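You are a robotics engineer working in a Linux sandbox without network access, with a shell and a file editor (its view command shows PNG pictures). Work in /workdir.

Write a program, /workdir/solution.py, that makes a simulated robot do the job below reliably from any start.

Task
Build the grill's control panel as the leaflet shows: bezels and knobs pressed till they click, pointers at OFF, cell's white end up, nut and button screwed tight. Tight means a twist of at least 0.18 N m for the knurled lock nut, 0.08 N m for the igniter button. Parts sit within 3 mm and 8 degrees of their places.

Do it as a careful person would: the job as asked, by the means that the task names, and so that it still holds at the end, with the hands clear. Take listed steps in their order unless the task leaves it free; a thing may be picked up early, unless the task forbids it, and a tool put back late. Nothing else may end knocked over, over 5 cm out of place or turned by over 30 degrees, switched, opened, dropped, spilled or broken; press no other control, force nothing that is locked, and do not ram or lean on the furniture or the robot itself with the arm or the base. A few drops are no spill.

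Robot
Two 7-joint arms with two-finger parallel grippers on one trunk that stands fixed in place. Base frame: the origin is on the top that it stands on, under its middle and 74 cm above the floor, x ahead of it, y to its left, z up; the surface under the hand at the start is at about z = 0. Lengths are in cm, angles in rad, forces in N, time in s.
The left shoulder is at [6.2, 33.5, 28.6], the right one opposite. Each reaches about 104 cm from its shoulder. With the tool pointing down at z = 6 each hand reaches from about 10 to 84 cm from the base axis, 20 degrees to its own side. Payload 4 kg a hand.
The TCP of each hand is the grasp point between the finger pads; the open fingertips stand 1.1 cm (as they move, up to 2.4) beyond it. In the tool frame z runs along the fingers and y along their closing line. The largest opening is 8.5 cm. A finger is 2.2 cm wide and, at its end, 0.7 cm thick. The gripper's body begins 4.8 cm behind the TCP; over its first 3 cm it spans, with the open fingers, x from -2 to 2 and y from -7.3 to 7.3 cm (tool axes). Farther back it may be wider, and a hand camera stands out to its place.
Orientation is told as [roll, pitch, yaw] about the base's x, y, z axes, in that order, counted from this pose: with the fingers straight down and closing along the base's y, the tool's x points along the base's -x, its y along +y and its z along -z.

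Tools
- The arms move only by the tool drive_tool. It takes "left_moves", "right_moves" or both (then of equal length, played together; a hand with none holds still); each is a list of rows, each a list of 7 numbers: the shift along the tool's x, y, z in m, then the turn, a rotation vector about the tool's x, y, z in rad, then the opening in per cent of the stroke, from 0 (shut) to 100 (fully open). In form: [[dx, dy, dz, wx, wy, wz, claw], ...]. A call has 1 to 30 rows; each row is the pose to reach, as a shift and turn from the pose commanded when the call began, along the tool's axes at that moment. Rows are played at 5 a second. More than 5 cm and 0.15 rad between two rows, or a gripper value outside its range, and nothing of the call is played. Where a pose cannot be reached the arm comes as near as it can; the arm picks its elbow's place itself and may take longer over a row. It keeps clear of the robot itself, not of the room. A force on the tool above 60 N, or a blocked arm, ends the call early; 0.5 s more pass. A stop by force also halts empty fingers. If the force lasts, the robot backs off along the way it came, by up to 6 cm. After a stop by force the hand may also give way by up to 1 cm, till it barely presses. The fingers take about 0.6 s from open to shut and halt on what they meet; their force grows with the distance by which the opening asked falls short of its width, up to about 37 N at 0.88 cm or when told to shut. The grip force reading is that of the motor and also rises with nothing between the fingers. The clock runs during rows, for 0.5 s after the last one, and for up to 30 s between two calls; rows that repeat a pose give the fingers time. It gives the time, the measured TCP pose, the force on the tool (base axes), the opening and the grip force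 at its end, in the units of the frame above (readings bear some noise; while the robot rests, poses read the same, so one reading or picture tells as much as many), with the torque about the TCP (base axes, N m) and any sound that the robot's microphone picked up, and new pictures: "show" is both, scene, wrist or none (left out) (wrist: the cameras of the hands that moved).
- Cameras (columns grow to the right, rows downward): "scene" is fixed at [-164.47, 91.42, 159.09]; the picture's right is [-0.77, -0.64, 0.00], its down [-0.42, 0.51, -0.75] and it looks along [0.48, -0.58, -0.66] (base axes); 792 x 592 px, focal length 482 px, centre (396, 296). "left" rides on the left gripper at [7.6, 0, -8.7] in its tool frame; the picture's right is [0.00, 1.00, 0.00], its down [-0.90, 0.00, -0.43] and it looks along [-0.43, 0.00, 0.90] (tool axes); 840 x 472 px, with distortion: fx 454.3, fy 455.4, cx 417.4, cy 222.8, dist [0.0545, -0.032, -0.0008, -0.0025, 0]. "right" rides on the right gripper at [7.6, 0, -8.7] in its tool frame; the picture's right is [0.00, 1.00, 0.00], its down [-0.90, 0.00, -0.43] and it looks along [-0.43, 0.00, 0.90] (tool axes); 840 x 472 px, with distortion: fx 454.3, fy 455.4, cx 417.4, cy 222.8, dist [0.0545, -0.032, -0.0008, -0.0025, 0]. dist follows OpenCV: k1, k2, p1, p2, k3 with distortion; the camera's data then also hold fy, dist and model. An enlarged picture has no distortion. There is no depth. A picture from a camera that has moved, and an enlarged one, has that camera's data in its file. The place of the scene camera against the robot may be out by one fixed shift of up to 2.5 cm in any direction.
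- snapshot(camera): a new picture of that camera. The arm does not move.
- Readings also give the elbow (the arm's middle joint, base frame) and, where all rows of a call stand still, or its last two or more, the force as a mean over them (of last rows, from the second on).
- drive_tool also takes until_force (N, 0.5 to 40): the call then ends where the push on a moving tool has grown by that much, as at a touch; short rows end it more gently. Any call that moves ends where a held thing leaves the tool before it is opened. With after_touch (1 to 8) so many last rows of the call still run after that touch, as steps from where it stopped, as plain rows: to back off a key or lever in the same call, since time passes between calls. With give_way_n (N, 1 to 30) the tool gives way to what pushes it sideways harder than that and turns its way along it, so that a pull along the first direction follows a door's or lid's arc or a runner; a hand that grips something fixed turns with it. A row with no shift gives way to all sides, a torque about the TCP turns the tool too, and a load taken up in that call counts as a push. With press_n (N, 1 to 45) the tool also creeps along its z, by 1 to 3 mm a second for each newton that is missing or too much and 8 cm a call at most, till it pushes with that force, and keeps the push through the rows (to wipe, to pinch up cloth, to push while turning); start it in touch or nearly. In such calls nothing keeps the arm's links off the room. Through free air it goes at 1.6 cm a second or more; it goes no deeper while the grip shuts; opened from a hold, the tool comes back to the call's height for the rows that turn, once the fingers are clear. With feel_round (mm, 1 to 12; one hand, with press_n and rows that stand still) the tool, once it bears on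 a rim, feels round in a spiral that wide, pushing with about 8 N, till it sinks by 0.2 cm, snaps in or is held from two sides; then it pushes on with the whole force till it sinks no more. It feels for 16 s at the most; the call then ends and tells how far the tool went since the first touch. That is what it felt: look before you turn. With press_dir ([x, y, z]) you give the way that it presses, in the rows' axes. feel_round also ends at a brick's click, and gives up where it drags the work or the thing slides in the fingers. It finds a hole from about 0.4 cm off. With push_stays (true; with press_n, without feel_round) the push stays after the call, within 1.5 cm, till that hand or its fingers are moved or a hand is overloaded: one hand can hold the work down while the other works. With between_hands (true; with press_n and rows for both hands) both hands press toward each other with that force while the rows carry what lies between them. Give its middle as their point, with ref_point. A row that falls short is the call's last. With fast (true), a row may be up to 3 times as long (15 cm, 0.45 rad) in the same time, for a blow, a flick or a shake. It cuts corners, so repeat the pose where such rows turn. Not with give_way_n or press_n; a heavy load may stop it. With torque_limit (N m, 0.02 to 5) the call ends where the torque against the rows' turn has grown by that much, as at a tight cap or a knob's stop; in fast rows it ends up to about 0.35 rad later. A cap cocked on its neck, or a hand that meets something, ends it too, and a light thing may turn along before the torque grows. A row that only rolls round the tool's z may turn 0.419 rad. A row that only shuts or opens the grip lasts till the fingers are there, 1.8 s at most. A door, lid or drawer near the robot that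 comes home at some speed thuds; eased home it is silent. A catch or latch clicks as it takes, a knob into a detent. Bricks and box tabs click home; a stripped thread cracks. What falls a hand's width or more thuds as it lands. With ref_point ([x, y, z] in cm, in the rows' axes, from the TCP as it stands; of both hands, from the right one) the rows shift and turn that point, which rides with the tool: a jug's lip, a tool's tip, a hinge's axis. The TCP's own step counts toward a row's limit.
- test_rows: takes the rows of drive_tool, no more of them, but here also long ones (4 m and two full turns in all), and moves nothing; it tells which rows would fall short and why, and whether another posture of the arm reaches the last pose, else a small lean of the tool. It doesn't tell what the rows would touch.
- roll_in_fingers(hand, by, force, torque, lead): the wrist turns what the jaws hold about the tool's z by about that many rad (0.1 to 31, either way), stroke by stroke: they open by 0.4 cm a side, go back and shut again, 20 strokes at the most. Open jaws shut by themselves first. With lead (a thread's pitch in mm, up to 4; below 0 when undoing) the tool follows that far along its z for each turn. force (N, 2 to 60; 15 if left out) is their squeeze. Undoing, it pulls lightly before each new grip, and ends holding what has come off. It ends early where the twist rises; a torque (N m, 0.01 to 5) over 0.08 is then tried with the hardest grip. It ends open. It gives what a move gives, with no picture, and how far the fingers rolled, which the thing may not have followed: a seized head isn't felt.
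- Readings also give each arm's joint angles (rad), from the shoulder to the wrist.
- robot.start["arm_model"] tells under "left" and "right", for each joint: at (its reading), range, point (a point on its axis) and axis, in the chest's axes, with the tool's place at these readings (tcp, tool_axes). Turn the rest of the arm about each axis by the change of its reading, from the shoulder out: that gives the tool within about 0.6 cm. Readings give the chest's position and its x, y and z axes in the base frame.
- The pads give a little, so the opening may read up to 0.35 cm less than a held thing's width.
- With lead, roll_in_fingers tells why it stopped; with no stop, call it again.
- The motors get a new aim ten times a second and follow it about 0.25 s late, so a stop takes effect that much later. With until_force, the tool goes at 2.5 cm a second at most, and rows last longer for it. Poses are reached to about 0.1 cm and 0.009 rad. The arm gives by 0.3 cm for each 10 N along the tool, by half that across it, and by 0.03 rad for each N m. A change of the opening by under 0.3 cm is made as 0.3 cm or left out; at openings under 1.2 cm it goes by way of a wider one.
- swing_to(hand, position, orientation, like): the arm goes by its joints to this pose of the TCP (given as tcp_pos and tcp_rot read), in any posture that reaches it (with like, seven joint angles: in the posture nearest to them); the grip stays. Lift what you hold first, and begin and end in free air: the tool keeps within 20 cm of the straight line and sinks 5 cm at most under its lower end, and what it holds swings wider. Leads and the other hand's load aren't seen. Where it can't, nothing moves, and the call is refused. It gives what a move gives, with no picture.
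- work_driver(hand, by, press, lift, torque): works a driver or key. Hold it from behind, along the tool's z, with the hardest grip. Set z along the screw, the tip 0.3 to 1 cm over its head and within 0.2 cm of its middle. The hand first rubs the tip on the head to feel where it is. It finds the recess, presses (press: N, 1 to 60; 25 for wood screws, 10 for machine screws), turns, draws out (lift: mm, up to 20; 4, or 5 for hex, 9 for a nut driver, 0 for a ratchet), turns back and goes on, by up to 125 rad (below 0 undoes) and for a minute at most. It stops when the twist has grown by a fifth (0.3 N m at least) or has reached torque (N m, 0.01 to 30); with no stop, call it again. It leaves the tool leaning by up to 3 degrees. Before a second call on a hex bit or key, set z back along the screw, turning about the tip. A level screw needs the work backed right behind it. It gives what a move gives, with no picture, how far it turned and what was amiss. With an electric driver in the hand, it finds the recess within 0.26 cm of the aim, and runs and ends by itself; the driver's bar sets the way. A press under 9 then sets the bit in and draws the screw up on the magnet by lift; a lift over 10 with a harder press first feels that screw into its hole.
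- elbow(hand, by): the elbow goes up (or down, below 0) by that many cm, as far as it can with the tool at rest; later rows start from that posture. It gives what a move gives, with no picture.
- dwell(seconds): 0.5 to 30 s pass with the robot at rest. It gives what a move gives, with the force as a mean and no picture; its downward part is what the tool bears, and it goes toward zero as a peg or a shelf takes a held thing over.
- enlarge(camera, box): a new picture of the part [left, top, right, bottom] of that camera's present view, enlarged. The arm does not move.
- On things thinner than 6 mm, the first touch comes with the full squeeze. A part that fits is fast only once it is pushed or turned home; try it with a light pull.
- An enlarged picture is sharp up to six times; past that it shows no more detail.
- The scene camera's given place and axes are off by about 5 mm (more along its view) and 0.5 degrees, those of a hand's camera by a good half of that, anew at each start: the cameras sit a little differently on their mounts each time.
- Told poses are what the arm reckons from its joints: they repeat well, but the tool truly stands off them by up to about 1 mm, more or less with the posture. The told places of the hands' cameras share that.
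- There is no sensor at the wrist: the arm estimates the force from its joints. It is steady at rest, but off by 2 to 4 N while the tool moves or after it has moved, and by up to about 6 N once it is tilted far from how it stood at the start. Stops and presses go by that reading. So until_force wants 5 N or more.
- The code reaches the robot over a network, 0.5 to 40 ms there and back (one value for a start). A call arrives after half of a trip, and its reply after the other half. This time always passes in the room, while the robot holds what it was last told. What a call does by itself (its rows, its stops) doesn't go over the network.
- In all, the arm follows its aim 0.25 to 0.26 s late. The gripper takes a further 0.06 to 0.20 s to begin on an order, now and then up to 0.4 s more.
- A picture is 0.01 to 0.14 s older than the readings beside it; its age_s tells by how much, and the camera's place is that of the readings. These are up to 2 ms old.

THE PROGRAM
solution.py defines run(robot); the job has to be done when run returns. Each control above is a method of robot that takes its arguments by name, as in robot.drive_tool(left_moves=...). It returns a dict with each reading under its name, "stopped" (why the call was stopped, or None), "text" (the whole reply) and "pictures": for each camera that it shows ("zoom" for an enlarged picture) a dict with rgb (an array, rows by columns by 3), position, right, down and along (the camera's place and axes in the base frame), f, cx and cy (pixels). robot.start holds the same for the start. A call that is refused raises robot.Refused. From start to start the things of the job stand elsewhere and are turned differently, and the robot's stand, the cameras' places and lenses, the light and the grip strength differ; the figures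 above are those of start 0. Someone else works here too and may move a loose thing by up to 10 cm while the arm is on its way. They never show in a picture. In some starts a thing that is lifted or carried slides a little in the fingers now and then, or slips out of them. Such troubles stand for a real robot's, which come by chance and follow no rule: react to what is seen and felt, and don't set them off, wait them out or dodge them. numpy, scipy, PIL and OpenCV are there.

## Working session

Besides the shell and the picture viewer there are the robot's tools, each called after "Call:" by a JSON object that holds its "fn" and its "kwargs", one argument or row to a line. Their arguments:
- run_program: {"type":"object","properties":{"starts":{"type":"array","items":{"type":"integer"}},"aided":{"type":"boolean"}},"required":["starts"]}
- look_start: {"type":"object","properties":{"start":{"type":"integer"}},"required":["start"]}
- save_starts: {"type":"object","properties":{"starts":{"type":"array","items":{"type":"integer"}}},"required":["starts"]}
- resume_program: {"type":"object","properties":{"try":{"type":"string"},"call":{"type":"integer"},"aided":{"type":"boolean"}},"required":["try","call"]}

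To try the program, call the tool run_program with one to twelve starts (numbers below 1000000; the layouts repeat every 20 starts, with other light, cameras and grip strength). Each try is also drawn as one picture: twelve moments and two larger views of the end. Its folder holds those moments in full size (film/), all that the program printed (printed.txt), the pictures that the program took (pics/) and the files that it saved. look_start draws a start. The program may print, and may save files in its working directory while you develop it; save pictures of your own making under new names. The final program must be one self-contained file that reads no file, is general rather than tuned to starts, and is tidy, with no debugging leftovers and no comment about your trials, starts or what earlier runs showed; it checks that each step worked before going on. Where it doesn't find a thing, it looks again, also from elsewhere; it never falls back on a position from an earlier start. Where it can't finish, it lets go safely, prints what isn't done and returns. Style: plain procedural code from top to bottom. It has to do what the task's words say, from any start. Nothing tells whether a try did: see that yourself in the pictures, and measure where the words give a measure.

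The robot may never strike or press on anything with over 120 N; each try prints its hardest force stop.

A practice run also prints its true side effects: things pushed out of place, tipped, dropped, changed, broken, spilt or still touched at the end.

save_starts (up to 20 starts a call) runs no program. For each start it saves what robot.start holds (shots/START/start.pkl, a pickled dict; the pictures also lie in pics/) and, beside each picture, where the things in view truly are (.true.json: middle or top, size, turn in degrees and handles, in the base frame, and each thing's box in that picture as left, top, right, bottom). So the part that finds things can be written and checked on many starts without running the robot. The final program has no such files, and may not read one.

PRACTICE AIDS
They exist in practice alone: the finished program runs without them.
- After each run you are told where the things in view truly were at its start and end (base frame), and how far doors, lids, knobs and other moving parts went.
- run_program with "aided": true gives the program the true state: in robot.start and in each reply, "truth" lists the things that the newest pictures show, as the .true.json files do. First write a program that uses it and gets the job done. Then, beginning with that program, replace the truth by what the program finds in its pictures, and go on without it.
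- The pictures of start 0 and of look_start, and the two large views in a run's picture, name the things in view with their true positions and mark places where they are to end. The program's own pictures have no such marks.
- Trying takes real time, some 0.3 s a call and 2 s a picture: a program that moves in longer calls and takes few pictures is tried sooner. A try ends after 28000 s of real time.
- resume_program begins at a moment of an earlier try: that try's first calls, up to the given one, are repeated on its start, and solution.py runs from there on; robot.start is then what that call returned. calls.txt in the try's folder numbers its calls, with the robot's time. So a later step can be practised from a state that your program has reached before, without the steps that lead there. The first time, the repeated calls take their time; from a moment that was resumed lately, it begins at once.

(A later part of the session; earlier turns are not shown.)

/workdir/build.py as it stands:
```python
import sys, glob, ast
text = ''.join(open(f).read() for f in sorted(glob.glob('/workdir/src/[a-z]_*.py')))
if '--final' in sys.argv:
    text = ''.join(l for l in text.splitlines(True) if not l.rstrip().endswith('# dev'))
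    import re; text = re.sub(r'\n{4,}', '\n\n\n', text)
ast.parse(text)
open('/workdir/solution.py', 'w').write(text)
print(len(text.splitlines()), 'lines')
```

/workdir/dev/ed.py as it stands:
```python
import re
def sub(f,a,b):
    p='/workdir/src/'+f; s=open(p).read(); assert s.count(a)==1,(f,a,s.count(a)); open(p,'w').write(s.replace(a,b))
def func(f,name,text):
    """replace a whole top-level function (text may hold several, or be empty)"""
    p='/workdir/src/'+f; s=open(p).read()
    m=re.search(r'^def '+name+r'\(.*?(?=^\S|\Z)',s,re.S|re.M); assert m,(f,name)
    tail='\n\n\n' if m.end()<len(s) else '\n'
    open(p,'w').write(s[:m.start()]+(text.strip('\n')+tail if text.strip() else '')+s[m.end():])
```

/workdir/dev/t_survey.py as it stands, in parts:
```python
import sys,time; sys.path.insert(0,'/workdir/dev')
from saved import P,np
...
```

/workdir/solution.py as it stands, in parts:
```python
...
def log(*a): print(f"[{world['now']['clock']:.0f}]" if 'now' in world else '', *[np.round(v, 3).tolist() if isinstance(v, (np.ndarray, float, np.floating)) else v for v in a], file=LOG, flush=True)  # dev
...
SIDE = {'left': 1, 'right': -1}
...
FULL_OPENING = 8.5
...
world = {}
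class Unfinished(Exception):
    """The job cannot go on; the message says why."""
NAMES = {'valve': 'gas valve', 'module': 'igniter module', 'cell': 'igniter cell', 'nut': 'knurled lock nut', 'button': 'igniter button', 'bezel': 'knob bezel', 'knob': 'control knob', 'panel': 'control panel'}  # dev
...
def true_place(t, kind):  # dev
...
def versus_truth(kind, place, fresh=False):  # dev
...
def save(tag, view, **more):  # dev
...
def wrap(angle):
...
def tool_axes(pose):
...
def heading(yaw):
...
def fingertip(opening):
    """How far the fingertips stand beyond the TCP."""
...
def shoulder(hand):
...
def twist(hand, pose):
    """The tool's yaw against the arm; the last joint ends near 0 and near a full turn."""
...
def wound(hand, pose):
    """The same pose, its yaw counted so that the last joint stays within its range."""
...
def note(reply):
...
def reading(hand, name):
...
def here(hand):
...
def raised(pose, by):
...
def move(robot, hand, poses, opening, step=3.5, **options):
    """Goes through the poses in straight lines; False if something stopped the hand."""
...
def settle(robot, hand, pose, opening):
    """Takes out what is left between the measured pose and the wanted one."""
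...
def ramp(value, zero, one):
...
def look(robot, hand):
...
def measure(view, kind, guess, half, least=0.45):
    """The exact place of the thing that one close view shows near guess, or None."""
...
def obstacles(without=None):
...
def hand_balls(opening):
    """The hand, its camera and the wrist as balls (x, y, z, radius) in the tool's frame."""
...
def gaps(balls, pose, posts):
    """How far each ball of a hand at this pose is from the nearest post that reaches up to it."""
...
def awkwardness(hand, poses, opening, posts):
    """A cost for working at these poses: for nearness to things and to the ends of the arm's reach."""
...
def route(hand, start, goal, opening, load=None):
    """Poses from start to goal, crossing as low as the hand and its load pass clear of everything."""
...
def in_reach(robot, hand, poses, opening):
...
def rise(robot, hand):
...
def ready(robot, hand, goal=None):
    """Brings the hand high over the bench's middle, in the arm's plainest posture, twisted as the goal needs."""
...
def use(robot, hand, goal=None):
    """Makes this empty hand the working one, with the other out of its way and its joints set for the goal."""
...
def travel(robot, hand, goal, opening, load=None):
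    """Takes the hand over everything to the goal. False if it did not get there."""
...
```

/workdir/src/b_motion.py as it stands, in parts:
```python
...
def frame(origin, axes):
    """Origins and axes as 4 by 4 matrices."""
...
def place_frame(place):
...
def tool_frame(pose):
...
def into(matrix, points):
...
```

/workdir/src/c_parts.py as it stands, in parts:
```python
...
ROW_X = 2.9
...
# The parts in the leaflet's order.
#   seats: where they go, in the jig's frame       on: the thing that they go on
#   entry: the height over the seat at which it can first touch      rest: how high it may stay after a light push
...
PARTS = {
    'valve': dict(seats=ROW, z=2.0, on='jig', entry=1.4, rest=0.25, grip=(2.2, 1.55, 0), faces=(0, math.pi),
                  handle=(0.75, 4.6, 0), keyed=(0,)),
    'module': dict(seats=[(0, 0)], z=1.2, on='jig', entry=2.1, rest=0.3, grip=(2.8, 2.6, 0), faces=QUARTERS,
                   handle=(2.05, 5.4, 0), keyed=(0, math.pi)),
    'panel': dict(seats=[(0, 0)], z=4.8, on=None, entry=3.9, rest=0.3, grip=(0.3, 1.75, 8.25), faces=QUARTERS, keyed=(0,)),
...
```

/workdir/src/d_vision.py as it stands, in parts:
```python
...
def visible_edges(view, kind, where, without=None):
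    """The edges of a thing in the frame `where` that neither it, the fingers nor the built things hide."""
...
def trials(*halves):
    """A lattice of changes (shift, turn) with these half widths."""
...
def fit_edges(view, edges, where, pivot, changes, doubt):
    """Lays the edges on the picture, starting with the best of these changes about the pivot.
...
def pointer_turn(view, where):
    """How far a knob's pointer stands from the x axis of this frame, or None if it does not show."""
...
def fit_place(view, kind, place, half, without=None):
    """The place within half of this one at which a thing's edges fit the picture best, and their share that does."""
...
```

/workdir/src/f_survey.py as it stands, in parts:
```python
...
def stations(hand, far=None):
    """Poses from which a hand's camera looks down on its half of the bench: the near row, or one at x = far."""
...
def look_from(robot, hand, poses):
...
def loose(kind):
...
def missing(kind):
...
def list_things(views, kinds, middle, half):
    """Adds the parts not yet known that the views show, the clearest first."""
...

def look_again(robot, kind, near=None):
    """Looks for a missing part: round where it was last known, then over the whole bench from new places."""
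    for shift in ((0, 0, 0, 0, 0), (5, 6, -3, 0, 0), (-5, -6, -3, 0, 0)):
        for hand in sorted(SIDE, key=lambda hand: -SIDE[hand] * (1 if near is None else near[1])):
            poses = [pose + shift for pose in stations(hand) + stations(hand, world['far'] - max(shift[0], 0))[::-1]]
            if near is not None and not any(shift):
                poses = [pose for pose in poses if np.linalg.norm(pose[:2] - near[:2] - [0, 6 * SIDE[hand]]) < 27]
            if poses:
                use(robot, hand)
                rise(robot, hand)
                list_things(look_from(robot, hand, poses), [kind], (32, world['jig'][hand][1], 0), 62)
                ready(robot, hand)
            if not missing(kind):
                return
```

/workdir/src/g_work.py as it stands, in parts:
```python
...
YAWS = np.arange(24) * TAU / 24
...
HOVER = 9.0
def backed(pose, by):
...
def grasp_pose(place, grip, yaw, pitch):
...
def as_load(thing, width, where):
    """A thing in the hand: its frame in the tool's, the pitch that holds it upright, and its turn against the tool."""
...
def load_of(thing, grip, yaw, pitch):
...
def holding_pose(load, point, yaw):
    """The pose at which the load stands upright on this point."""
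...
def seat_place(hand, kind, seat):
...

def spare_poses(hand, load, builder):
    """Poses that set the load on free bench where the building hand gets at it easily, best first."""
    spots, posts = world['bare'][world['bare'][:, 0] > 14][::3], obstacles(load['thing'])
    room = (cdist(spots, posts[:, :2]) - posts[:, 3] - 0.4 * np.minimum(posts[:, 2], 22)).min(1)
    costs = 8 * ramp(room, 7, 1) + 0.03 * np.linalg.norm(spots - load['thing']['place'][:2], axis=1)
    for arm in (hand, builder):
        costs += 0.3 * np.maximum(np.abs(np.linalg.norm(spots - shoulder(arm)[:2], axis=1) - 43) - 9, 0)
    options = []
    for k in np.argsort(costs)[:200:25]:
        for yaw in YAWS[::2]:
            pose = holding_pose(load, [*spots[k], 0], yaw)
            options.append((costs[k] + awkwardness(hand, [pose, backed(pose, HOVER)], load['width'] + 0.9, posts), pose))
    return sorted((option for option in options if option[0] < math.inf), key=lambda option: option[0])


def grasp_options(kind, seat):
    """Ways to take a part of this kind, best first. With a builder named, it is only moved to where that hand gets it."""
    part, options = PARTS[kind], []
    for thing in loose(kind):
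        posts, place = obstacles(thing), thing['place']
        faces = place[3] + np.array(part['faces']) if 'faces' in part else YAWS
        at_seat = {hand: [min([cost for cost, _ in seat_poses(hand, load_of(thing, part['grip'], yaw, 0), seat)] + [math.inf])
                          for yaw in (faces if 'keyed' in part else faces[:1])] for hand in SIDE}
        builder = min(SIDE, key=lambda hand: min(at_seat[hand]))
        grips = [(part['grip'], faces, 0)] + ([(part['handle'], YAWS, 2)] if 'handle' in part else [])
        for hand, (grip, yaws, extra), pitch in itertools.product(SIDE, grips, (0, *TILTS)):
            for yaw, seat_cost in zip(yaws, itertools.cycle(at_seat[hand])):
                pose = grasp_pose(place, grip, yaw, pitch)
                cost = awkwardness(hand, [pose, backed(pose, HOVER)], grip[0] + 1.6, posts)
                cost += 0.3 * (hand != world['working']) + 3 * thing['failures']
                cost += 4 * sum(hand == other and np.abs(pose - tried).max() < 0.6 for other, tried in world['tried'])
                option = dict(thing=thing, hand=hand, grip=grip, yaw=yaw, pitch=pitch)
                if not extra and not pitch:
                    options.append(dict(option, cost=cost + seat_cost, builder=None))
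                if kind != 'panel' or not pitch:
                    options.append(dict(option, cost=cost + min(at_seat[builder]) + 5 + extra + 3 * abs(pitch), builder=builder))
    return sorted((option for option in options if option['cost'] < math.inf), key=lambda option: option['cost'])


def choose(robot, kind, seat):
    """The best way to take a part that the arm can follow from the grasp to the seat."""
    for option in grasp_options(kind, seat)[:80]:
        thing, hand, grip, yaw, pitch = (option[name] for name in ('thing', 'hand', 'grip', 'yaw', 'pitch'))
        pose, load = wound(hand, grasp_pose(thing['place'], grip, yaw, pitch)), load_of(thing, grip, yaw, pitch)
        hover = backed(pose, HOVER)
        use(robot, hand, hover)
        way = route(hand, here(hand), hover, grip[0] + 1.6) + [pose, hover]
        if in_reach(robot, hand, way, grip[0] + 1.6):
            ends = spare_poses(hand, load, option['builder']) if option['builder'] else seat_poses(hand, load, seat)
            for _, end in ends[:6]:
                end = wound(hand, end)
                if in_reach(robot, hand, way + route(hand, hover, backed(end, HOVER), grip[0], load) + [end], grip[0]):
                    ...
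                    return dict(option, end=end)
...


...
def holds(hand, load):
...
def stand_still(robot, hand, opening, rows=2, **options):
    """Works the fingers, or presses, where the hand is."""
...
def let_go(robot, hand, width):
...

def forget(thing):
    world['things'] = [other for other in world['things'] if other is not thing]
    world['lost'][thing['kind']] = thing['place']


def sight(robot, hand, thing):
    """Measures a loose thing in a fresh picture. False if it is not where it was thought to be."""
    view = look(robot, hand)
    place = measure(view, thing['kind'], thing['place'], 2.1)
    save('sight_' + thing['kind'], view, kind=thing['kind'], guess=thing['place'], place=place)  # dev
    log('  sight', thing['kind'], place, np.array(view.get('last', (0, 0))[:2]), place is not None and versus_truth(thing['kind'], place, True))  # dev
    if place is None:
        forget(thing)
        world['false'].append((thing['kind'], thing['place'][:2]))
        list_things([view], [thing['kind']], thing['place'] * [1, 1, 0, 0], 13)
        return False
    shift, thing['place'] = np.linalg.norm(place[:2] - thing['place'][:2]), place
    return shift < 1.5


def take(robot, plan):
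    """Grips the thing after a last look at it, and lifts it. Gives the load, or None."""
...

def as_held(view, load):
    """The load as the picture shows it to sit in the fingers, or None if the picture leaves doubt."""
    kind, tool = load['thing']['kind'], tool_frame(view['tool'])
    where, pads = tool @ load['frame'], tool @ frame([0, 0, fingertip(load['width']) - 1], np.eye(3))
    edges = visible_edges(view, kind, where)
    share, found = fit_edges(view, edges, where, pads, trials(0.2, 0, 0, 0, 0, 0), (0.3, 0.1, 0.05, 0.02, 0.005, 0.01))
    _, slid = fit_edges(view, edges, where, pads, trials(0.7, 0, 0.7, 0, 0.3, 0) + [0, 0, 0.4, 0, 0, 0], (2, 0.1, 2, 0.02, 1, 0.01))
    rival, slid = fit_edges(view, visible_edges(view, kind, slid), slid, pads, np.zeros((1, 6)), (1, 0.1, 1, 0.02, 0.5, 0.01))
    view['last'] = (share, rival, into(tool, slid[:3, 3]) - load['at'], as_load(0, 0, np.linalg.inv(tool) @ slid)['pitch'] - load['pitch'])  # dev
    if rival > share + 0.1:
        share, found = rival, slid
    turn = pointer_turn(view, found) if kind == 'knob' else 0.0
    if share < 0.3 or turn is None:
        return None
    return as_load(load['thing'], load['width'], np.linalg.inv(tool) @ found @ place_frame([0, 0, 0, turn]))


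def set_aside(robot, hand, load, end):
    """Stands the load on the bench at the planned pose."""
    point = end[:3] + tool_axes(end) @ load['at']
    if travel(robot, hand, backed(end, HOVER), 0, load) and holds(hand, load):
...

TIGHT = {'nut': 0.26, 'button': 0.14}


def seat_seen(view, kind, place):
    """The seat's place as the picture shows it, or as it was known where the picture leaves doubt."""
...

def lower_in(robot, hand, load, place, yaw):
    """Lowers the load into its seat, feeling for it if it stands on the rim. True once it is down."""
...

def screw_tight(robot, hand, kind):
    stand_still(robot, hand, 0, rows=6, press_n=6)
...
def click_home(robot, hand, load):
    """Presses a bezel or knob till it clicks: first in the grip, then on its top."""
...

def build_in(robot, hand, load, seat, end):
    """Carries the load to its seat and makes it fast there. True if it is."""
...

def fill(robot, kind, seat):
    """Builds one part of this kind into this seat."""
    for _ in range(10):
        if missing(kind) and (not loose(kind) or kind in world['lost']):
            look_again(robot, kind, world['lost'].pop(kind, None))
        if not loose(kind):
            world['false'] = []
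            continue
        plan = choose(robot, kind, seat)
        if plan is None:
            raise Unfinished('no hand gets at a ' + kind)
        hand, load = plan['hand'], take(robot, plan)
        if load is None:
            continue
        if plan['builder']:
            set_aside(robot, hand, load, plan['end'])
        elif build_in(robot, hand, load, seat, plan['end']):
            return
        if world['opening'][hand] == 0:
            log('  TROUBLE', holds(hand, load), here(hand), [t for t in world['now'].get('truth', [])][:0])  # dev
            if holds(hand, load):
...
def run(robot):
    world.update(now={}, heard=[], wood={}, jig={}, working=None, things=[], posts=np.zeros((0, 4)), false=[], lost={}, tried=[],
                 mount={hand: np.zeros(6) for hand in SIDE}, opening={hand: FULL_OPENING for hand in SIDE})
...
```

```bash
cd /workdir && cat > /tmp/e.py <<'E'
import sys,re; sys.path.insert(0,'/workdir/dev')
from ed import *
p='/workdir/src/c_parts.py'; s=open(p).read()
s=re.sub(r"on=('\w+'|None), ","",s).replace("       on: the thing that they go on","")
open(p,'w').write(s)

func('g_work.py','spare_poses','''
def spare_poses(hand, load, builder):
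    """Poses that set the load on free bench where the building hand gets at it easily, best first."""
    spots, posts = world['bare'][world['bare'][:, 0] > 14][::3], obstacles(load['thing'])
    avoided = np.vstack([posts] + [(*spot, 7, 3) for _, spot in world['false']])
    aside = cdist(spots, avoided[:, :2]) - avoided[:, 3]
    costs = 8 * ramp((aside - 0.4 * np.minimum(avoided[:, 2], 22)).min(1), 7, 1) + np.where(aside.min(1) < 5, math.inf, 0)
    costs += 0.05 * np.linalg.norm(spots - load['thing']['place'][:2], axis=1)
    for arm in (hand, builder):
        costs += 0.3 * np.maximum(np.abs(np.linalg.norm(spots - shoulder(arm)[:2], axis=1) - 43) - 9, 0)
    options = []
    for k in np.argsort(costs)[:200:25]:
        for yaw in YAWS[::2]:
            pose = holding_pose(load, [*spots[k], 0], yaw)
            options.append((costs[k] + awkwardness(hand, [pose, backed(pose, HOVER)], load['width'] + 0.9, posts), pose))
    return sorted((option for option in options if option[0] < math.inf), key=lambda option: option[0])
''')
sub('g_work.py',"                if kind != 'panel' or not pitch:\n","                if kind != 'panel':\n")
sub('g_work.py',"""            for _, end in ends[:6]:
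""","""            ends.sort(key=lambda end: end[0] + 0.3 * abs(twist(hand, end[1]) - twist(hand, pose)))
            for _, end in ends[:6]:
""")
func('g_work.py','forget','''
def forget(thing):
    world['things'] = [other for other in world['things'] if other is not thing]
''')
func('g_work.py','sight','''
def sight(robot, hand, thing):
    """Measures a loose thing in a fresh picture. False if it does not stand as it was thought to."""
    view, kind, before = look(robot, hand), thing['kind'], thing['place']
    place = measure(view, kind, before, 2.1)
    save('sight_' + kind, view, kind=kind, guess=before, place=place)  # dev
    log('  sight', kind, place, np.array(view.get('last', (0, 0))[:2]), place is not None and versus_truth(kind, place, True))  # dev
    if place is None:
        forget(thing)
        world['false'].append((kind, before[:2]))
        list_things([view], [kind], before * [1, 1, 0, 0], 13)
        look_again(robot, kind, before)
        return False
    thing['place'] = place
    return np.linalg.norm(place[:2] - before[:2]) < 1.5 and ('keyed' not in PARTS[kind] or abs(wrap(place[3] - before[3])) < 0.3)
''')
func('g_work.py','take','''
def view_across(hand, place):
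    """A pose from which the camera takes in the whole panel."""
    poses = [raised(grasp_pose(place, (0, 0, ROW_X), place[3] + side, 0), 21) for side in (0, math.pi)]
    return min(poses, key=lambda pose: awkwardness(hand, [pose], FULL_OPENING, obstacles()))


def take(robot, plan):
    """Grips the thing after a last look at it, and lifts it. Gives the load, or None."""
    thing, hand, grip, yaw, pitch = (plan[name] for name in ('thing', 'hand', 'grip', 'yaw', 'pitch'))
    opening, planned, large = grip[0] + 1.6, thing['place'], thing['kind'] == 'panel'
    pose = grasp_pose(planned, grip, yaw, pitch)
    world['tried'].append((hand, pose))
    if not travel(robot, hand, view_across(hand, planned) if large else backed(pose, HOVER), FULL_OPENING if large else opening):
        return None
    if not sight(robot, hand, thing):
        world['tried'].pop()
        return None
    yaw += wrap(thing['place'][3] - planned[3]) * ('faces' in PARTS[thing['kind']])
    pose = wound(hand, grasp_pose(thing['place'], grip, yaw, pitch))
    if large and not travel(robot, hand, backed(pose, HOVER), opening):
        return None
    pose[3] = here(hand)[3] + wrap(pose[3] - here(hand)[3])
    move(robot, hand, [backed(pose, HOVER - 1)], opening)
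    if move(robot, hand, [pose], opening, step=0.8, until_force=8) and settle(robot, hand, pose, opening):
        stand_still(robot, hand, 0)
        load = load_of(thing, grip, yaw, pitch)
        log('  grip', reading(hand, 'opening'), reading(hand, 'grip_force'), here(hand) - pose, reading(hand, 'wrist_force'))  # dev
        if holds(hand, load):
            world['tried'].pop()
            move(robot, hand, [backed(pose, 1), backed(pose, HOVER + 4 * large)], 0, step=2.5)
            return dict(load, taken=pose)
    log('  NO GRIP', here(hand) - pose, versus_truth(thing['kind'], thing['place']))  # dev
    thing['failures'] += 1
    let_go(robot, hand, opening - 0.9)
    return None
''')
func('g_work.py','as_held','''
def as_held(view, load):
    """The load as the picture shows it to sit in the fingers; as it was gripped, if the picture leaves doubt."""
    kind, tool = load['thing']['kind'], tool_frame(view['tool'])
    where, pads = tool @ load['frame'], tool @ frame([0, 0, fingertip(load['width']) - 1], np.eye(3))
    edges, slides = visible_edges(view, kind, where), trials(0.7, 0, 0.7, 0, 0.3, 0) + [0, 0, 0.4, 0, 0, 0]
    share, found = fit_edges(view, edges, where, pads, trials(0.2, 0, 0, 0, 0, 0), (0.3, 0.1, 0.05, 0.02, 0.005, 0.01))
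    _, slid = fit_edges(view, edges, where, pads, slides, (2, 0.1, 2, 0.02, 1, 0.01))
    rival, slid = fit_edges(view, visible_edges(view, kind, slid), slid, pads, np.zeros((1, 6)), (1, 0.1, 1, 0.02, 0.5, 0.01))
    view['last'] = (share, rival, into(tool, slid[:3, 3]) - load['at'], as_load(0, 0, np.linalg.inv(tool) @ slid)['pitch'] - load['pitch'])  # dev
    if rival > share + 0.1:
        share, found = rival, slid
    turn = pointer_turn(view, found) if kind == 'knob' else 0.0
    held = as_load(load['thing'], load['width'], np.linalg.inv(tool) @ found @ place_frame([0, 0, 0, turn or 0.0]))
    t = [true_place(t, kind) for t in world['now'].get('truth', []) if t['name'] == NAMES[kind]]  # dev
    if t: t = min(t, key=lambda q: np.linalg.norm(q[0][:3] - view['tool'][:3])); t = ('truly', into(tool, t[0][:3]) - load['at'], wrap(t[0][3] - view['tool'][3] - load['turn']), 'tilt', t[1])  # dev
    log('  held', held['at'] - load['at'], held['pitch'] - load['pitch'], wrap(held['turn'] - load['turn']), np.array(view['last'][:2]), *t)  # dev
    save('held_' + kind, view, kind=kind, load={k: v for k, v in load.items() if k != 'thing'}, jig=world['jig'])  # dev
    return held if share > 0.33 else load
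''')
func('g_work.py','set_aside','''
def put_down(robot, hand, load, end):
    """Stands the load on the bench at the planned pose. False if it does not get there."""
    thing, point = load['thing'], end[:3] + tool_axes(end) @ load['at']
    if not (travel(robot, hand, raised(end, HOVER + 4 * (thing['kind'] == 'panel')), 0, load) and holds(hand, load)):
        return False
    held = as_held(look(robot, hand), load)
    pose = holding_pose(held, point, here(hand)[3])
    move(robot, hand, [[*pose[:2], here(hand)[2], *pose[3:]]], 0)
    move(robot, hand, [raised(pose, 1)], 0, step=1.5, until_force=10)
    if holds(hand, load):
        move(robot, hand, [raised(pose, -0.5)], 0, step=0.2, until_force=6)
    log('  put down', here(hand) - pose)  # dev
    if not holds(hand, load) or here(hand)[2] > pose[2] + 1.0:
        world['false'].append((None, point[:2]))
        return False
    thing['place'] = np.array([*point[:2], 0, pose[3] + held['turn']])
    let_go(robot, hand, load['width'])
    return True


def set_aside(robot, hand, load, end):
    """Empties the hand: at the planned pose, or else on other free bench. Looks for a load that has slipped out."""
    thing = load['thing']
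    for attempt in range(4):
        if not holds(hand, load):
            log('  DROPPED', thing['kind'], here(hand), world['heard'][-1:])  # dev
            forget(thing)
            move(robot, hand, [raised(here(hand), 3), raised(here(hand), max(3, 26 - here(hand)[2]))], reading(hand, 'opening'))
            stand_still(robot, hand, FULL_OPENING)
            view = look(robot, hand)
            save('dropped_' + thing['kind'], view, kind=thing['kind'], things=[dict(t) for t in world['things']]); log('  truth', [(t['centre'], t['yaw'], t['tilt']) for t in world['now'].get('truth', []) if t['name'] == NAMES[thing['kind']]])  # dev
            list_things([view], [thing['kind']], here(hand)[:4] * [1, 1, 0, 0], 18)
            look_again(robot, thing['kind'], here(hand))
            return
        if attempt:
            spare = [pose for _, pose in spare_poses(hand, load, hand) if thing['kind'] != 'panel']
            end = next((pose for pose in spare[:12] if in_reach(robot, hand, route(hand, here(hand), pose, 0, load), 0)), load['taken'])
        if put_down(robot, hand, load, end):
            return
    move(robot, hand, [raised(here(hand), 1 - here(hand)[2])], 0, step=0.5, until_force=6)
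    let_go(robot, hand, load['width'])
    raise Unfinished('a ' + thing['kind'] + ' could not be set down')
''')
func('g_work.py','seat_seen','')
func('g_work.py','lower_in','''
def lower_in(robot, hand, load, pose):
    """Lowers the load into its seat, feeling for it if it stands on the rim. True once it is down."""
    part = PARTS[load['thing']['kind']]
    above = raised(pose, part['entry'] + 0.5)
    move(robot, hand, [[*pose[:2], here(hand)[2], *pose[3:]]], 0)
    if not (move(robot, hand, [above], 0, step=1.0, until_force=10) and settle(robot, hand, above, 0) and holds(hand, load)):
        log('  NOT ABOVE', here(hand) - above)  # dev
        return False
    move(robot, hand, [raised(pose, -0.3)], 0, step=0.25, until_force=6)
    log('  lowered', here(hand) - pose, reading(hand, 'wrist_force'))  # dev
    for options in ({}, {'feel_round': 4}):
        if here(hand)[2] - pose[2] > part['rest'] and holds(hand, load):
            stand_still(robot, hand, 0, rows=8, press_n=10, **options)
            log('  pressed', options, here(hand) - pose, reading(hand, 'wrist_force'), (world['now']['stopped'] or '')[28:90])  # dev
    return here(hand)[2] - pose[2] < part['rest'] and holds(hand, load)
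''')
func('g_work.py','screw_tight','''
def screw_tight(robot, hand, load, place):
    """Screws on the nut or the button from a grip on the neck's axis. True if it ran down its thread and is tight."""
    kind, foot = load['thing']['kind'], here(hand)[:3] + tool_axes(here(hand)) @ load['at']
    stand_still(robot, hand, load['width'] + 0.9)
    settle(robot, hand, grasp_pose([*place[:2], foot[2], 0], PARTS[kind]['grip'], here(hand)[3], 0), load['width'] + 0.9)
    for _ in range(2):
        stand_still(robot, hand, 0)
        stand_still(robot, hand, 0, rows=6, press_n=6)
        rolled, stopped = 0.0, None
        while not stopped and rolled < 60:
            reply = note(robot.roll_in_fingers(hand=hand, by=20, lead=2, torque=TIGHT[kind]))
            rolled, stopped = rolled + max(reply['fingers rolled'], 1), reply['stopped']
            log('  rolled', reply['fingers rolled'], reply['stopped'], here(hand))  # dev
        if rolled > 10:
            return 'twist' in (stopped or '')
        note(robot.roll_in_fingers(hand=hand, by=-rolled - 1, lead=-2))
    return False
''')
func('g_work.py','build_in','''
def seen_seated(robot, hand, thing, place):
    """Whether a picture, from here or from the side, shows the part in its seat."""
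    start = here(hand)
    for aside in (0, 4, -3):
        if aside:
            pose = raised(start, 5) + [*aside * heading(start[3]), 0, 0, 0]
            if not in_reach(robot, hand, [pose], FULL_OPENING) or gaps(hand_balls(FULL_OPENING), pose, obstacles()).min() < 1:
                continue
            move(robot, hand, [pose], FULL_OPENING)
        view = look(robot, hand)
        share, found = fit_place(view, thing['kind'], place, 0.3, thing)
        miss = np.abs(found - place)
        save('built_' + thing['kind'], view, kind=thing['kind'], place=place, things=[dict(t) for t in world['things']]); log('  seated', thing['kind'], share, found - place, versus_truth(thing['kind'], place, True))  # dev
        if share > (0.3 if thing['kind'] == 'bezel' else 0.45) and miss[:2].max() < 0.35 and abs(wrap(miss[3])) < 0.12:
            return True
    return False


def build_in(robot, hand, load, seat, end):
    """Carries the load to its seat and makes it fast there. False if it is still in the hand, or has slipped out."""
    thing, kind = load['thing'], load['thing']['kind']
    part, place = PARTS[kind], seat_place(hand, kind, seat)
    if not (travel(robot, hand, raised(end, part['entry'] + 4), 0, load) and holds(hand, load)):
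        return False
    held, yaw = as_held(look(robot, hand), load), here(hand)[3]
    if abs(held['pitch']) > 0.035 or np.abs(held['at'] - load['at']).max() > 0.55:
        log('  SLID')  # dev
        return False
    if 'keyed' in part:
        turn = min(part['keyed'], key=lambda turn: abs(wrap(place[3] + turn - held['turn'] - yaw)))
        place, yaw = place + [0, 0, 0, turn], yaw + wrap(place[3] + turn - held['turn'] - yaw)
    if not lower_in(robot, hand, held, holding_pose(held, place, yaw)):
        if holds(hand, load):
            move(robot, hand, [raised(here(hand), 3), raised(here(hand), HOVER)], 0, step=1.5)
        return False
    fast = screw_tight(robot, hand, held, place) if kind in TIGHT else click_home(robot, hand, held) if kind in CLICKED else True
    let_go(robot, hand, max(load['width'], reading(hand, 'opening') - 0.9))
    thing['place'], thing['built'] = place, True
    if not fast:
        raise Unfinished('a ' + kind + ' is in its seat but not fast')
    if not seen_seated(robot, hand, thing, place):
        log('  NOT SEEN SEATED')  # dev
    return True
''')
sub('g_work.py',"TIGHT = {'nut': 0.26, 'button': 0.14}\n","TIGHT = {'nut': 0.26, 'button': 0.14}\nCLICKED = ('bezel', 'knob')\n")
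func('g_work.py','fill','''
def fill(robot, kind, seat):
    """Builds one part of this kind into this seat."""
    for _ in range(12):
        if not loose(kind):
            look_again(robot, kind)
        plan = choose(robot, kind, seat)
        if plan is None:
            log('  NO PLAN', [t['place'].round(1).tolist() for t in loose(kind)])  # dev
            world['false'] = [(kind, thing['place'][:2]) for thing in loose(kind)]
            for thing in loose(kind):
                forget(thing)
            continue
        load = take(robot, plan)
        if load and not plan['builder'] and build_in(robot, plan['hand'], load, seat, plan['end']):
            return
        if load:
            set_aside(robot, plan['hand'], load, plan['end'] if plan['builder'] else load['taken'])
    raise Unfinished('no ' + kind + ' could be found and built in')
''')
sub('g_work.py',"false=[], lost={}, tried=[],","false=[], tried=[],")
func('f_survey.py','look_again','''
def look_again(robot, kind, near=None):
    """Looks for a missing part: round where it was last known, or else over the whole bench from new places."""
    for shift in ((0, 0, 0, 0, 0), (5, 6, -3, 0, 0), (-5, -6, -3, 0, 0))[:3 if near is None else 1]:
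        for hand in sorted(SIDE, key=lambda hand: -SIDE[hand] * (1 if near is None else near[1])):
            poses = [pose + shift for pose in stations(hand) + stations(hand, world['far'] - max(shift[0], 0))[::-1]]
            poses = [pose for pose in poses if near is None or np.linalg.norm(pose[:2] - near[:2] - [0, 6 * SIDE[hand]]) < 32]
            if poses and missing(kind):
                use(robot, hand)
                rise(robot, hand)
                views = look_from(robot, hand, poses)
                for view in views: save('again_' + kind, view, kind=kind, things=[dict(t) for t in world['things']])  # dev
                list_things(views, [kind], (32, world['jig'][hand][1], 0), 62)
                ready(robot, hand)
''')
E
python3 /tmp/e.py && python3 build.py && python3 -m pyflakes solution.py 2>&1 | head; grep -n "OUTLINES\|lost'" solution.py
```

```text
1397 lines
python3.13: No module named pyflakes
```

```bash
cd /workdir && cat > dev/check.py <<'E'
import ast,builtins,symtable,sys
src=open('/workdir/solution.py').read(); top=symtable.symtable(src,'s','exec')
defined={s.get_name() for s in top.get_symbols() if s.is_assigned() or s.is_imported() or s.is_namespace()}|set(dir(builtins))
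used=set()
def walk(t):
    for s in t.get_symbols():
        if s.is_global() and s.is_referenced():
            used.add(s.get_name())
            if s.get_name() not in defined: print('undefined',s.get_name(),'in',t.get_name())
        if t.get_type()=='function' and s.is_local() and not s.is_referenced() and s.get_name()[0] not in '_.' and not any(s.get_name() in [x.get_name() for x in c.get_symbols()] for c in t.get_children()): print('unused',s.get_name(),'in',t.get_name())
    for c in t.get_children(): walk(c)
walk(top)
print('never used:',sorted(defined-used-set(dir(builtins))-{'run'}))
E
python3 dev/check.py
```

```text
unused short in rows_to
unused z in oblong
unused count in oblong
unused a in oblong
unused b in oblong
unused graze in edges_of
unused view in edge_hits
unused along in edge_hits
unused without in visible_edges
unused tip in visible_edges
unused without in obstacles
unused hand in stations
unused points in misses
unused kind in loose
unused shift in survey
unused posts in seat_poses
unused seat in grasp_options
unused thing in forget
unused place in view_across
never used: ['json', 'os', 'time']
```

Call:
{"fn": "run_program", "kwargs": {
  "starts": [1,2,3,5,8,9,14,17],
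  "aided": true
}}

```text
start 1: the program ran to its end; ended at 1281 s after 721 calls; force stops 0; side effects: none; picture: runs/021_start1/film.png
truly, at the start (base frame, cm): control panel middle [45.3, 4.9, 1.7], turned -92.0 degrees; gas valve middle [50.9, 46.2, 3.2], turned 56.0 degrees; gas valve middle [14.0, 12.9, 3.2], turned -177.0 degrees; gas valve middle [6.9, 23.6, 3.2], turned 53.0 degrees; igniter module middle [30.3, 35.3, 3.7], turned 81.0 degrees; igniter cell middle [39.8, 55.0, 2.5], turned -161.0 degrees; control knob middle [18.5, -44.5, 1.6], turned -168.0 degrees; knob bezel middle [37.3, -28.6, 0.7], turned -76.0 degrees; control knob middle [25.8, -36.1, 1.6], turned -113.0 degrees; knob bezel middle [45.8, -25.9, 0.7], turned 176.0 degrees; control knob middle [41.4, -38.4, 1.6], turned -176.0 degrees; knob bezel middle [62.7, -25.2, 0.7], turned 168.0 degrees; control knob middle [59.1, -44.6, 1.6], turned 147.0 degrees; knurled lock nut middle [46.3, 33.6, 0.5], turned -3.0 degrees; igniter button middle [52.0, 52.5, 1.3], turned 75.0 degrees; kebab skewer middle [30.1, 61.6, 9.1], turned -90.0 degrees
truly, at the end (base frame, cm): control panel middle [30.1, 4.0, 6.5], turned -90.0 degrees; gas valve middle [31.2, 22.5, 5.2], turned -90.0 degrees; gas valve middle [31.2, 12.5, 5.2], turned -90.0 degrees; knob bezel middle [30.1, 22.5, 6.6], turned 79.0 degrees; control knob middle [30.0, -14.5, 8.4], turned -90.0 degrees; knob bezel middle [30.1, 12.5, 6.6], turned -123.0 degrees; control knob middle [30.0, 22.5, 8.4], turned -91.0 degrees; knob bezel middle [30.1, -14.5, 6.6], turned -146.0 degrees; control knob middle [30.0, 12.5, 8.4], turned -91.0 degrees; knurled lock nut middle [27.1, 4.0, 6.8], turned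 -73.0 degrees; igniter button middle [27.1, 4.0, 8.9], turned 1.0 degrees; kebab skewer middle [30.1, 61.6, 9.1], turned -90.0 degrees; rub tin middle [7.5, -65.5, 0.8], turned -6.0 degrees; smoking chips carton middle [21.5, -66.0, 0.8], turned 5.0 degrees

start 2: the program ran to its end; ended at 1212 s after 672 calls; force stops 0; side effects: none; picture: runs/021_start2/film.png
truly, at the start (base frame, cm): control panel middle [45.2, -26.0, 1.7], turned -90.0 degrees; gas valve middle [10.3, 7.1, 3.2], turned 71.0 degrees; gas valve middle [21.5, 4.7, 3.2], turned 178.0 degrees; gas valve middle [58.4, 16.5, 3.2], turned -162.0 degrees; gas valve middle [7.7, -11.5, 3.2], turned 142.0 degrees; igniter module middle [47.5, 6.0, 3.7], turned -118.0 degrees; igniter cell middle [35.8, 16.2, 2.5], turned -94.0 degrees; knob bezel middle [8.0, -45.7, 0.7], turned -8.0 degrees; control knob middle [12.4, -72.1, 1.6], turned -126.0 degrees; knob bezel middle [27.7, -60.8, 0.7], turned -63.0 degrees; control knob middle [22.0, -72.2, 1.6], turned -123.0 degrees; knob bezel middle [37.5, -60.0, 0.7], turned 3.0 degrees; control knob middle [36.4, -67.2, 1.6], turned 174.0 degrees; knob bezel middle [48.4, -54.9, 0.7], turned -93.0 degrees; control knob middle [58.5, -64.8, 1.6], turned -26.0 degrees; knurled lock nut middle [59.1, 7.8, 0.5], turned -17.0 degrees
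truly, at the end (base frame, cm): control panel middle [30.1, -26.0, 6.5], turned -90.0 degrees; gas valve middle [31.2, -34.5, 5.2], turned -90.0 degrees; gas valve middle [31.2, -17.5, 5.2], turned -90.0 degrees; igniter module middle [27.0, -26.0, 4.9], turned 90.0 degrees; knob bezel middle [30.0, -44.5, 6.6], turned 68.0 degrees; control knob middle [30.0, -17.5, 8.4], turned -91.0 degrees; control knob middle [30.0, -7.5, 8.4], turned -89.0 degrees; knob bezel middle [30.0, -34.5, 6.6], turned 108.0 degrees; control knob middle [30.0, -34.5, 8.4], turned -89.0 degrees; knob bezel middle [30.1, -17.5, 6.6], turned -3.0 degrees; control knob middle [30.0, -44.5, 8.4], turned -92.0 degrees; knurled lock nut middle [27.0, -26.0, 6.8], turned -41.0 degrees; igniter button middle [27.0, -26.0, 8.9], turned 70.0 degrees; kebab skewer middle [25.1, 36.1, 9.1], turned -90.0 degrees; kebab skewer middle [25.1, 31.4, 9.1], turned -90.0 degrees; kebab skewer middle [30.1, 31.6, 9.1], turned -90.0 degrees

start 3: the program ran to its end; ended at 1242 s after 694 calls; force stops 0; side effects: none; picture: runs/021_start3/film.png
truly, at the start (base frame, cm): control panel middle [44.7, -6.0, 1.7], turned -88.0 degrees; gas valve middle [18.5, -16.1, 3.2], turned 108.0 degrees; gas valve middle [13.9, 12.6, 3.2], turned -54.0 degrees; gas valve middle [42.5, 24.6, 3.2], turned 66.0 degrees; gas valve middle [15.3, 4.8, 3.2], turned 111.0 degrees; igniter module middle [51.3, 25.6, 3.7], turned 87.0 degrees; igniter cell middle [55.1, 38.8, 2.5], turned -119.0 degrees; knob bezel middle [32.1, -40.8, 0.7], turned -61.0 degrees; knob bezel middle [44.3, -36.8, 0.7], turned -87.0 degrees; control knob middle [42.1, -52.1, 1.6], turned -106.0 degrees; knob bezel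 middle [64.8, -36.7, 0.7], turned 25.0 degrees; control knob middle [50.9, -47.4, 1.6], turned -57.0 degrees; knurled lock nut middle [57.8, 26.8, 0.5], turned 165.0 degrees; igniter button middle [38.0, 40.9, 1.3], turned 174.0 degrees; leaflet middle [63.9, -5.8, 13.3], turned -88.0 degrees; kebab skewer middle [30.1, 47.1, 9.1], turned -90.0 degrees
truly, at the end (base frame, cm): control panel middle [30.0, -6.0, 6.5], turned -90.0 degrees; gas valve middle [31.2, -24.5, 5.2], turned -90.0 degrees; knob bezel middle [30.0, -24.5, 6.6], turned 170.0 degrees; control knob middle [30.0, -24.4, 8.4], turned -90.0 degrees; control knob middle [30.0, -14.5, 8.4], turned -91.0 degrees; knob bezel middle [30.0, -14.5, 6.6], turned 115.0 degrees; igniter button middle [27.1, -6.0, 8.9], turned 101.0 degrees; kebab skewer middle [25.1, 56.1, 9.1], turned -90.0 degrees; kebab skewer middle [25.1, 51.4, 9.1], turned -90.0 degrees; kebab skewer middle [30.1, 55.9, 9.1], turned -90.0 degrees; kebab skewer middle [25.1, 47.1, 9.1], turned -90.0 degrees; kebab skewer middle [30.1, 51.6, 9.1], turned -90.0 degrees; kebab skewer middle [30.1, 47.1, 9.1], turned -90.0 degrees; rub tin middle [7.5, -75.5, 0.8], turned -6.0 degrees; smoking chips carton middle [21.5, -76.0, 0.8], turned 5.0 degrees; spit handle middle [36.5, 64.0, 2.3], turned -90.0 degrees

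start 5: the program did not end by itself; ended at 151 s after 98 calls; force stops 0; side effects: none; picture: runs/021_start5/film.png
truly, at the start (base frame, cm): control panel middle [45.4, 5.0, 1.7], turned -88.0 degrees; gas valve middle [11.2, 45.7, 3.2], turned 14.0 degrees; gas valve middle [29.7, 36.3, 3.2], turned -156.0 degrees; gas valve middle [17.7, 39.3, 3.2], turned 167.0 degrees; gas valve middle [7.7, 19.1, 3.2], turned -45.0 degrees; igniter module middle [15.1, 14.6, 3.7], turned 169.0 degrees; igniter cell middle [26.6, 41.9, 2.5], turned 66.0 degrees; knob bezel middle [5.7, -16.6, 0.7], turned -118.0 degrees; control knob middle [22.2, -38.5, 1.6], turned 61.0 degrees; control knob middle [35.3, -35.9, 1.6], turned -28.0 degrees; knob bezel middle [42.8, -26.4, 0.7], turned 165.0 degrees; control knob middle [36.7, -43.7, 1.6], turned 54.0 degrees; knob bezel middle [59.5, -27.3, 0.7], turned -88.0 degrees; control knob middle [55.2, -45.3, 1.6], turned 86.0 degrees; knurled lock nut middle [58.8, 33.0, 0.5], turned 49.0 degrees; igniter button middle [57.1, 51.5, 1.3], turned -27.0 degrees
truly, at the end (base frame, cm): control panel middle [45.4, 5.0, 1.7], turned -88.0 degrees; gas valve middle [11.2, 45.7, 3.2], turned 14.0 degrees; gas valve middle [29.7, 36.3, 3.2], turned -156.0 degrees; gas valve middle [17.7, 39.3, 3.2], turned 167.0 degrees; gas valve middle [7.7, 19.1, 3.2], turned -45.0 degrees; igniter module middle [15.1, 14.6, 3.7], turned 169.0 degrees; igniter cell middle [26.6, 41.9, 2.5], turned 66.0 degrees; knob bezel middle [5.7, -16.6, 0.7], turned -118.0 degrees; control knob middle [22.2, -38.5, 1.6], turned 61.0 degrees; knob bezel middle [23.0, -26.7, 0.7], turned -113.0 degrees; control knob middle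 [35.3, -35.9, 1.6], turned -28.0 degrees; knob bezel middle [42.8, -26.4, 0.7], turned 165.0 degrees; control knob middle [36.7, -43.7, 1.6], turned 54.0 degrees; knob bezel middle [59.5, -27.3, 0.7], turned -88.0 degrees; control knob middle [55.2, -45.3, 1.6], turned 86.0 degrees; knurled lock nut middle [58.8, 33.0, 0.5], turned 49.0 degrees

start 8: the program ran to its end; ended at 1351 s after 778 calls; force stops 1, the hardest at 60 N; side effects: none; picture: runs/021_start8/film.png
truly, at the start (base frame, cm): control panel middle [45.8, -1.2, 1.7], turned -90.0 degrees; gas valve middle [17.8, -0.4, 3.2], turned -1.0 degrees; gas valve middle [32.8, 38.4, 3.2], turned 111.0 degrees; igniter module middle [39.4, 30.7, 3.7], turned -7.0 degrees; igniter cell middle [55.4, 35.8, 2.5], turned 82.0 degrees; knob bezel middle [16.2, -35.2, 0.7], turned -102.0 degrees; control knob middle [26.5, -43.2, 1.6], turned -11.0 degrees; knob bezel middle [28.0, -33.5, 0.7], turned -61.0 degrees; control knob middle [35.8, -47.7, 1.6], turned -147.0 degrees; knob bezel middle [42.6, -31.3, 0.7], turned -60.0 degrees; control knob middle [47.5, -40.2, 1.6], turned 165.0 degrees; knob bezel middle [57.1, -34.4, 0.7], turned 158.0 degrees; control knob middle [56.2, -43.0, 1.6], turned -112.0 degrees; knurled lock nut middle [64.2, 25.2, 0.5], turned 127.0 degrees; igniter button middle [45.5, 28.5, 1.3], turned -55.0 degrees; kebab skewer middle [30.1, 52.1, 9.1], turned -90.0 degrees
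truly, at the end (base frame, cm): control panel middle [30.0, -1.0, 6.5], turned -90.0 degrees; gas valve middle [31.2, 17.5, 5.2], turned -90.0 degrees; gas valve middle [31.2, 7.6, 5.2], turned -89.0 degrees; gas valve middle [31.2, -9.5, 5.2], turned -90.0 degrees; knob bezel middle [30.0, -19.5, 6.6], turned -57.0 degrees; control knob middle [30.0, -19.6, 8.4], turned -92.0 degrees; knob bezel middle [30.0, -9.5, 6.6], turned 44.0 degrees; control knob middle [30.0, 7.6, 8.4], turned -86.0 degrees; knob bezel middle [30.1, 17.5, 6.6], turned -142.0 degrees; control knob middle [30.0, 17.5, 8.4], turned -89.0 degrees; knurled lock nut middle [27.1, -1.0, 6.8], turned 83.0 degrees; igniter button middle [27.1, -1.0, 8.9], turned -94.0 degrees; rub tin middle [7.5, -70.5, 0.8], turned -6.0 degrees; smoking chips carton middle [21.5, -71.0, 0.8], turned 5.0 degrees

start 9: the program ran to its end; ended at 1427 s after 816 calls; force stops 0; side effects: none; picture: runs/021_start9/film.png
truly, at the start (base frame, cm): control panel middle [45.8, -18.1, 1.7], turned -90.0 degrees; gas valve middle [21.1, -9.3, 3.2], turned 134.0 degrees; gas valve middle [42.6, 27.1, 3.2], turned -54.0 degrees; gas valve middle [4.2, 8.3, 3.2], turned -162.0 degrees; gas valve middle [31.6, 25.6, 3.2], turned -125.0 degrees; igniter module middle [8.6, -0.2, 3.7], turned 103.0 degrees; igniter cell middle [51.1, 23.2, 2.5], turned -2.0 degrees; knob bezel middle [22.4, -47.7, 0.7], turned 123.0 degrees; control knob middle [5.8, -45.0, 1.6], turned 94.0 degrees; knob bezel middle [32.2, -46.9, 0.7], turned -98.0 degrees; control knob middle [22.1, -55.5, 1.6], turned 88.0 degrees; knob bezel middle [40.9, -50.4, 0.7], turned -78.0 degrees; control knob middle [33.2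, -60.3, 1.6], turned 156.0 degrees; knob bezel middle [50.2, -50.4, 0.7], turned 62.0 degrees; control knob middle [42.4, -59.6, 1.6], turned 162.0 degrees; knurled lock nut middle [57.9, 11.6, 0.5], turned 167.0 degrees
truly, at the end (base frame, cm): control panel middle [30.0, -16.0, 6.5], turned -90.0 degrees; knob bezel middle [30.0, -34.5, 6.6], turned -117.0 degrees; control knob middle [30.0, -34.5, 8.4], turned -90.0 degrees; knob bezel middle [30.0, -24.5, 6.6], turned -36.0 degrees; control knob middle [30.0, -24.5, 8.4], turned -89.0 degrees; knurled lock nut middle [27.1, -16.0, 6.8], turned 121.0 degrees; igniter button middle [27.1, -16.0, 8.9], turned 61.0 degrees; kebab skewer middle [25.1, 46.1, 9.1], turned -90.0 degrees; kebab skewer middle [30.1, 45.9, 9.1], turned -90.0 degrees; kebab skewer middle [25.1, 41.4, 9.1], turned -90.0 degrees; kebab skewer middle [30.1, 41.6, 9.1], turned -90.0 degrees; kebab skewer middle [25.1, 37.1, 9.1], turned -90.0 degrees; kebab skewer middle [30.1, 37.1, 9.1], turned -90.0 degrees; spit handle middle [36.5, 54.0, 2.3], turned -90.0 degrees

start 14: the program ran to its end; ended at 3698 s after 2140 calls; force stops 0; side effects: none; picture: runs/021_start14/film.png
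truly, at the start (base frame, cm): control panel middle [35.9, -13.9, 1.7], turned -88.0 degrees; gas valve middle [49.1, 9.1, 3.2], turned 168.0 degrees; igniter module middle [45.7, 16.4, 3.7], turned -156.0 degrees; knob bezel middle [-2.8, -51.7, 0.7], turned -84.0 degrees; control knob middle [5.0, -63.8, 1.6], turned -52.0 degrees; knob bezel middle [23.2, -47.3, 0.7], turned -99.0 degrees; control knob middle [14.4, -47.9, 1.6], turned -116.0 degrees; knob bezel middle [32.2, -43.8, 0.7], turned -109.0 degrees; control knob middle [29.4, -55.6, 1.6], turned -6.0 degrees; knob bezel middle [41.9, -51.2, 0.7], turned -124.0 degrees; control knob middle [51.0, -54.0, 1.6], turned -32.0 degrees; leaflet middle [54.6, -19.6, 13.3], turned -90.0 degrees
truly, at the end (base frame, cm): control panel middle [35.9, -13.9, 1.7], turned -88.0 degrees; gas valve middle [21.2, -7.6, 5.2], turned -90.0 degrees; gas valve middle [21.2, -24.6, 5.2], turned -90.0 degrees; gas valve middle [21.2, 2.4, 5.2], turned -90.0 degrees; knob bezel middle [-2.8, -51.7, 0.7], turned -84.0 degrees; control knob middle [5.0, -63.8, 1.6], turned -52.0 degrees; knob bezel middle [23.2, -47.3, 0.7], turned -99.0 degrees; control knob middle [14.4, -47.9, 1.6], turned -116.0 degrees; knob bezel middle [32.2, -43.8, 0.7], turned -109.0 degrees; control knob middle [29.4, -55.6, 1.6], turned -6.0 degrees; knob bezel middle [41.9, -51.2, 0.7], turned -124.0 degrees; control knob middle [51.0, -54.0, 1.6], turned -32.0 degrees; kebab skewer middle [15.1, 46.1, 9.1], turned -90.0 degrees; kebab skewer middle [20.1, 45.9, 9.1], turned -90.0 degrees; kebab skewer middle [15.1, 41.4, 9.1], turned -90.0 degrees; kebab skewer middle [20.1, 41.6, 9.1], turned -90.0 degrees
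Stopped: no valve could be found and built in
Not done: valve, module, panel, nut, cell, button, bezel, bezel, bezel, bezel, knob, knob, knob, knob

start 17: the program ran to its end; ended at 461 s after 342 calls; force stops 0; side effects: none; picture: runs/021_start17/film.png
truly, at the start (base frame, cm): control panel middle [39.0, 2.8, 1.7], turned -92.0 degrees; gas valve middle [44.2, 53.2, 3.2], turned 117.0 degrees; gas valve middle [24.3, 44.6, 3.2], turned 62.0 degrees; gas valve middle [31.4, 36.4, 3.2], turned -71.0 degrees; igniter module middle [58.6, 33.0, 3.7], turned -33.0 degrees; igniter cell middle [35.4, 47.0, 2.5], turned -169.0 degrees; knob bezel middle [3.6, -12.7, 0.7], turned 83.0 degrees; control knob middle [1.7, -23.2, 1.6], turned -28.0 degrees; knob bezel middle [19.5, -26.7, 0.7], turned -69.0 degrees; control knob middle [15.1, -35.4, 1.6], turned -126.0 degrees; knob bezel middle [37.1, -28.9, 0.7], turned -110.0 degrees; control knob middle [31.9, -38.9, 1.6], turned -56.0 degrees; knob bezel middle [53.4, -23.8, 0.7], turned -77.0 degrees; control knob middle [46.0, -30.5, 1.6], turned 4.0 degrees; knurled lock nut middle [50.6, 35.2, 0.5], turned -137.0 degrees; igniter button middle [40.6, 32.9, 1.3], turned -93.0 degrees
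truly, at the end (base frame, cm): control panel middle [39.0, 2.8, 1.7], turned -92.0 degrees; gas valve middle [44.2, 53.2, 3.2], turned 117.0 degrees; gas valve middle [14.2, 24.5, 3.2], turned -156.0 degrees; gas valve middle [24.3, 44.6, 3.2], turned 62.0 degrees; gas valve middle [34.1, 35.6, 3.2], turned -60.0 degrees; igniter cell middle [35.4, 47.0, 2.5], turned -169.0 degrees; knob bezel middle [3.6, -12.7, 0.7], turned 83.0 degrees; control knob middle [1.7, -23.2, 1.6], turned -28.0 degrees; knob bezel middle [19.5, -26.7, 0.7], turned -69.0 degrees; control knob middle [15.1, -35.4, 1.6], turned -126.0 degrees; knob bezel middle [37.1, -28.9, 0.7], turned -110.0 degrees; control knob middle [31.9, -38.9, 1.6], turned -56.0 degrees; knob bezel middle [53.4, -23.8, 0.7], turned -77.0 degrees; control knob middle [46.0, -30.5, 1.6], turned 4.0 degrees; igniter button middle [40.6, 32.9, 1.3], turned -93.0 degrees; kebab skewer middle [20.1, 66.1, 9.1], turned -90.0 degrees
Stopped: no valve could be found and built in
Not done: valve, valve, valve, valve, module, panel, nut, cell, button, bezel, bezel, bezel, bezel, knob, knob, knob, knob
```

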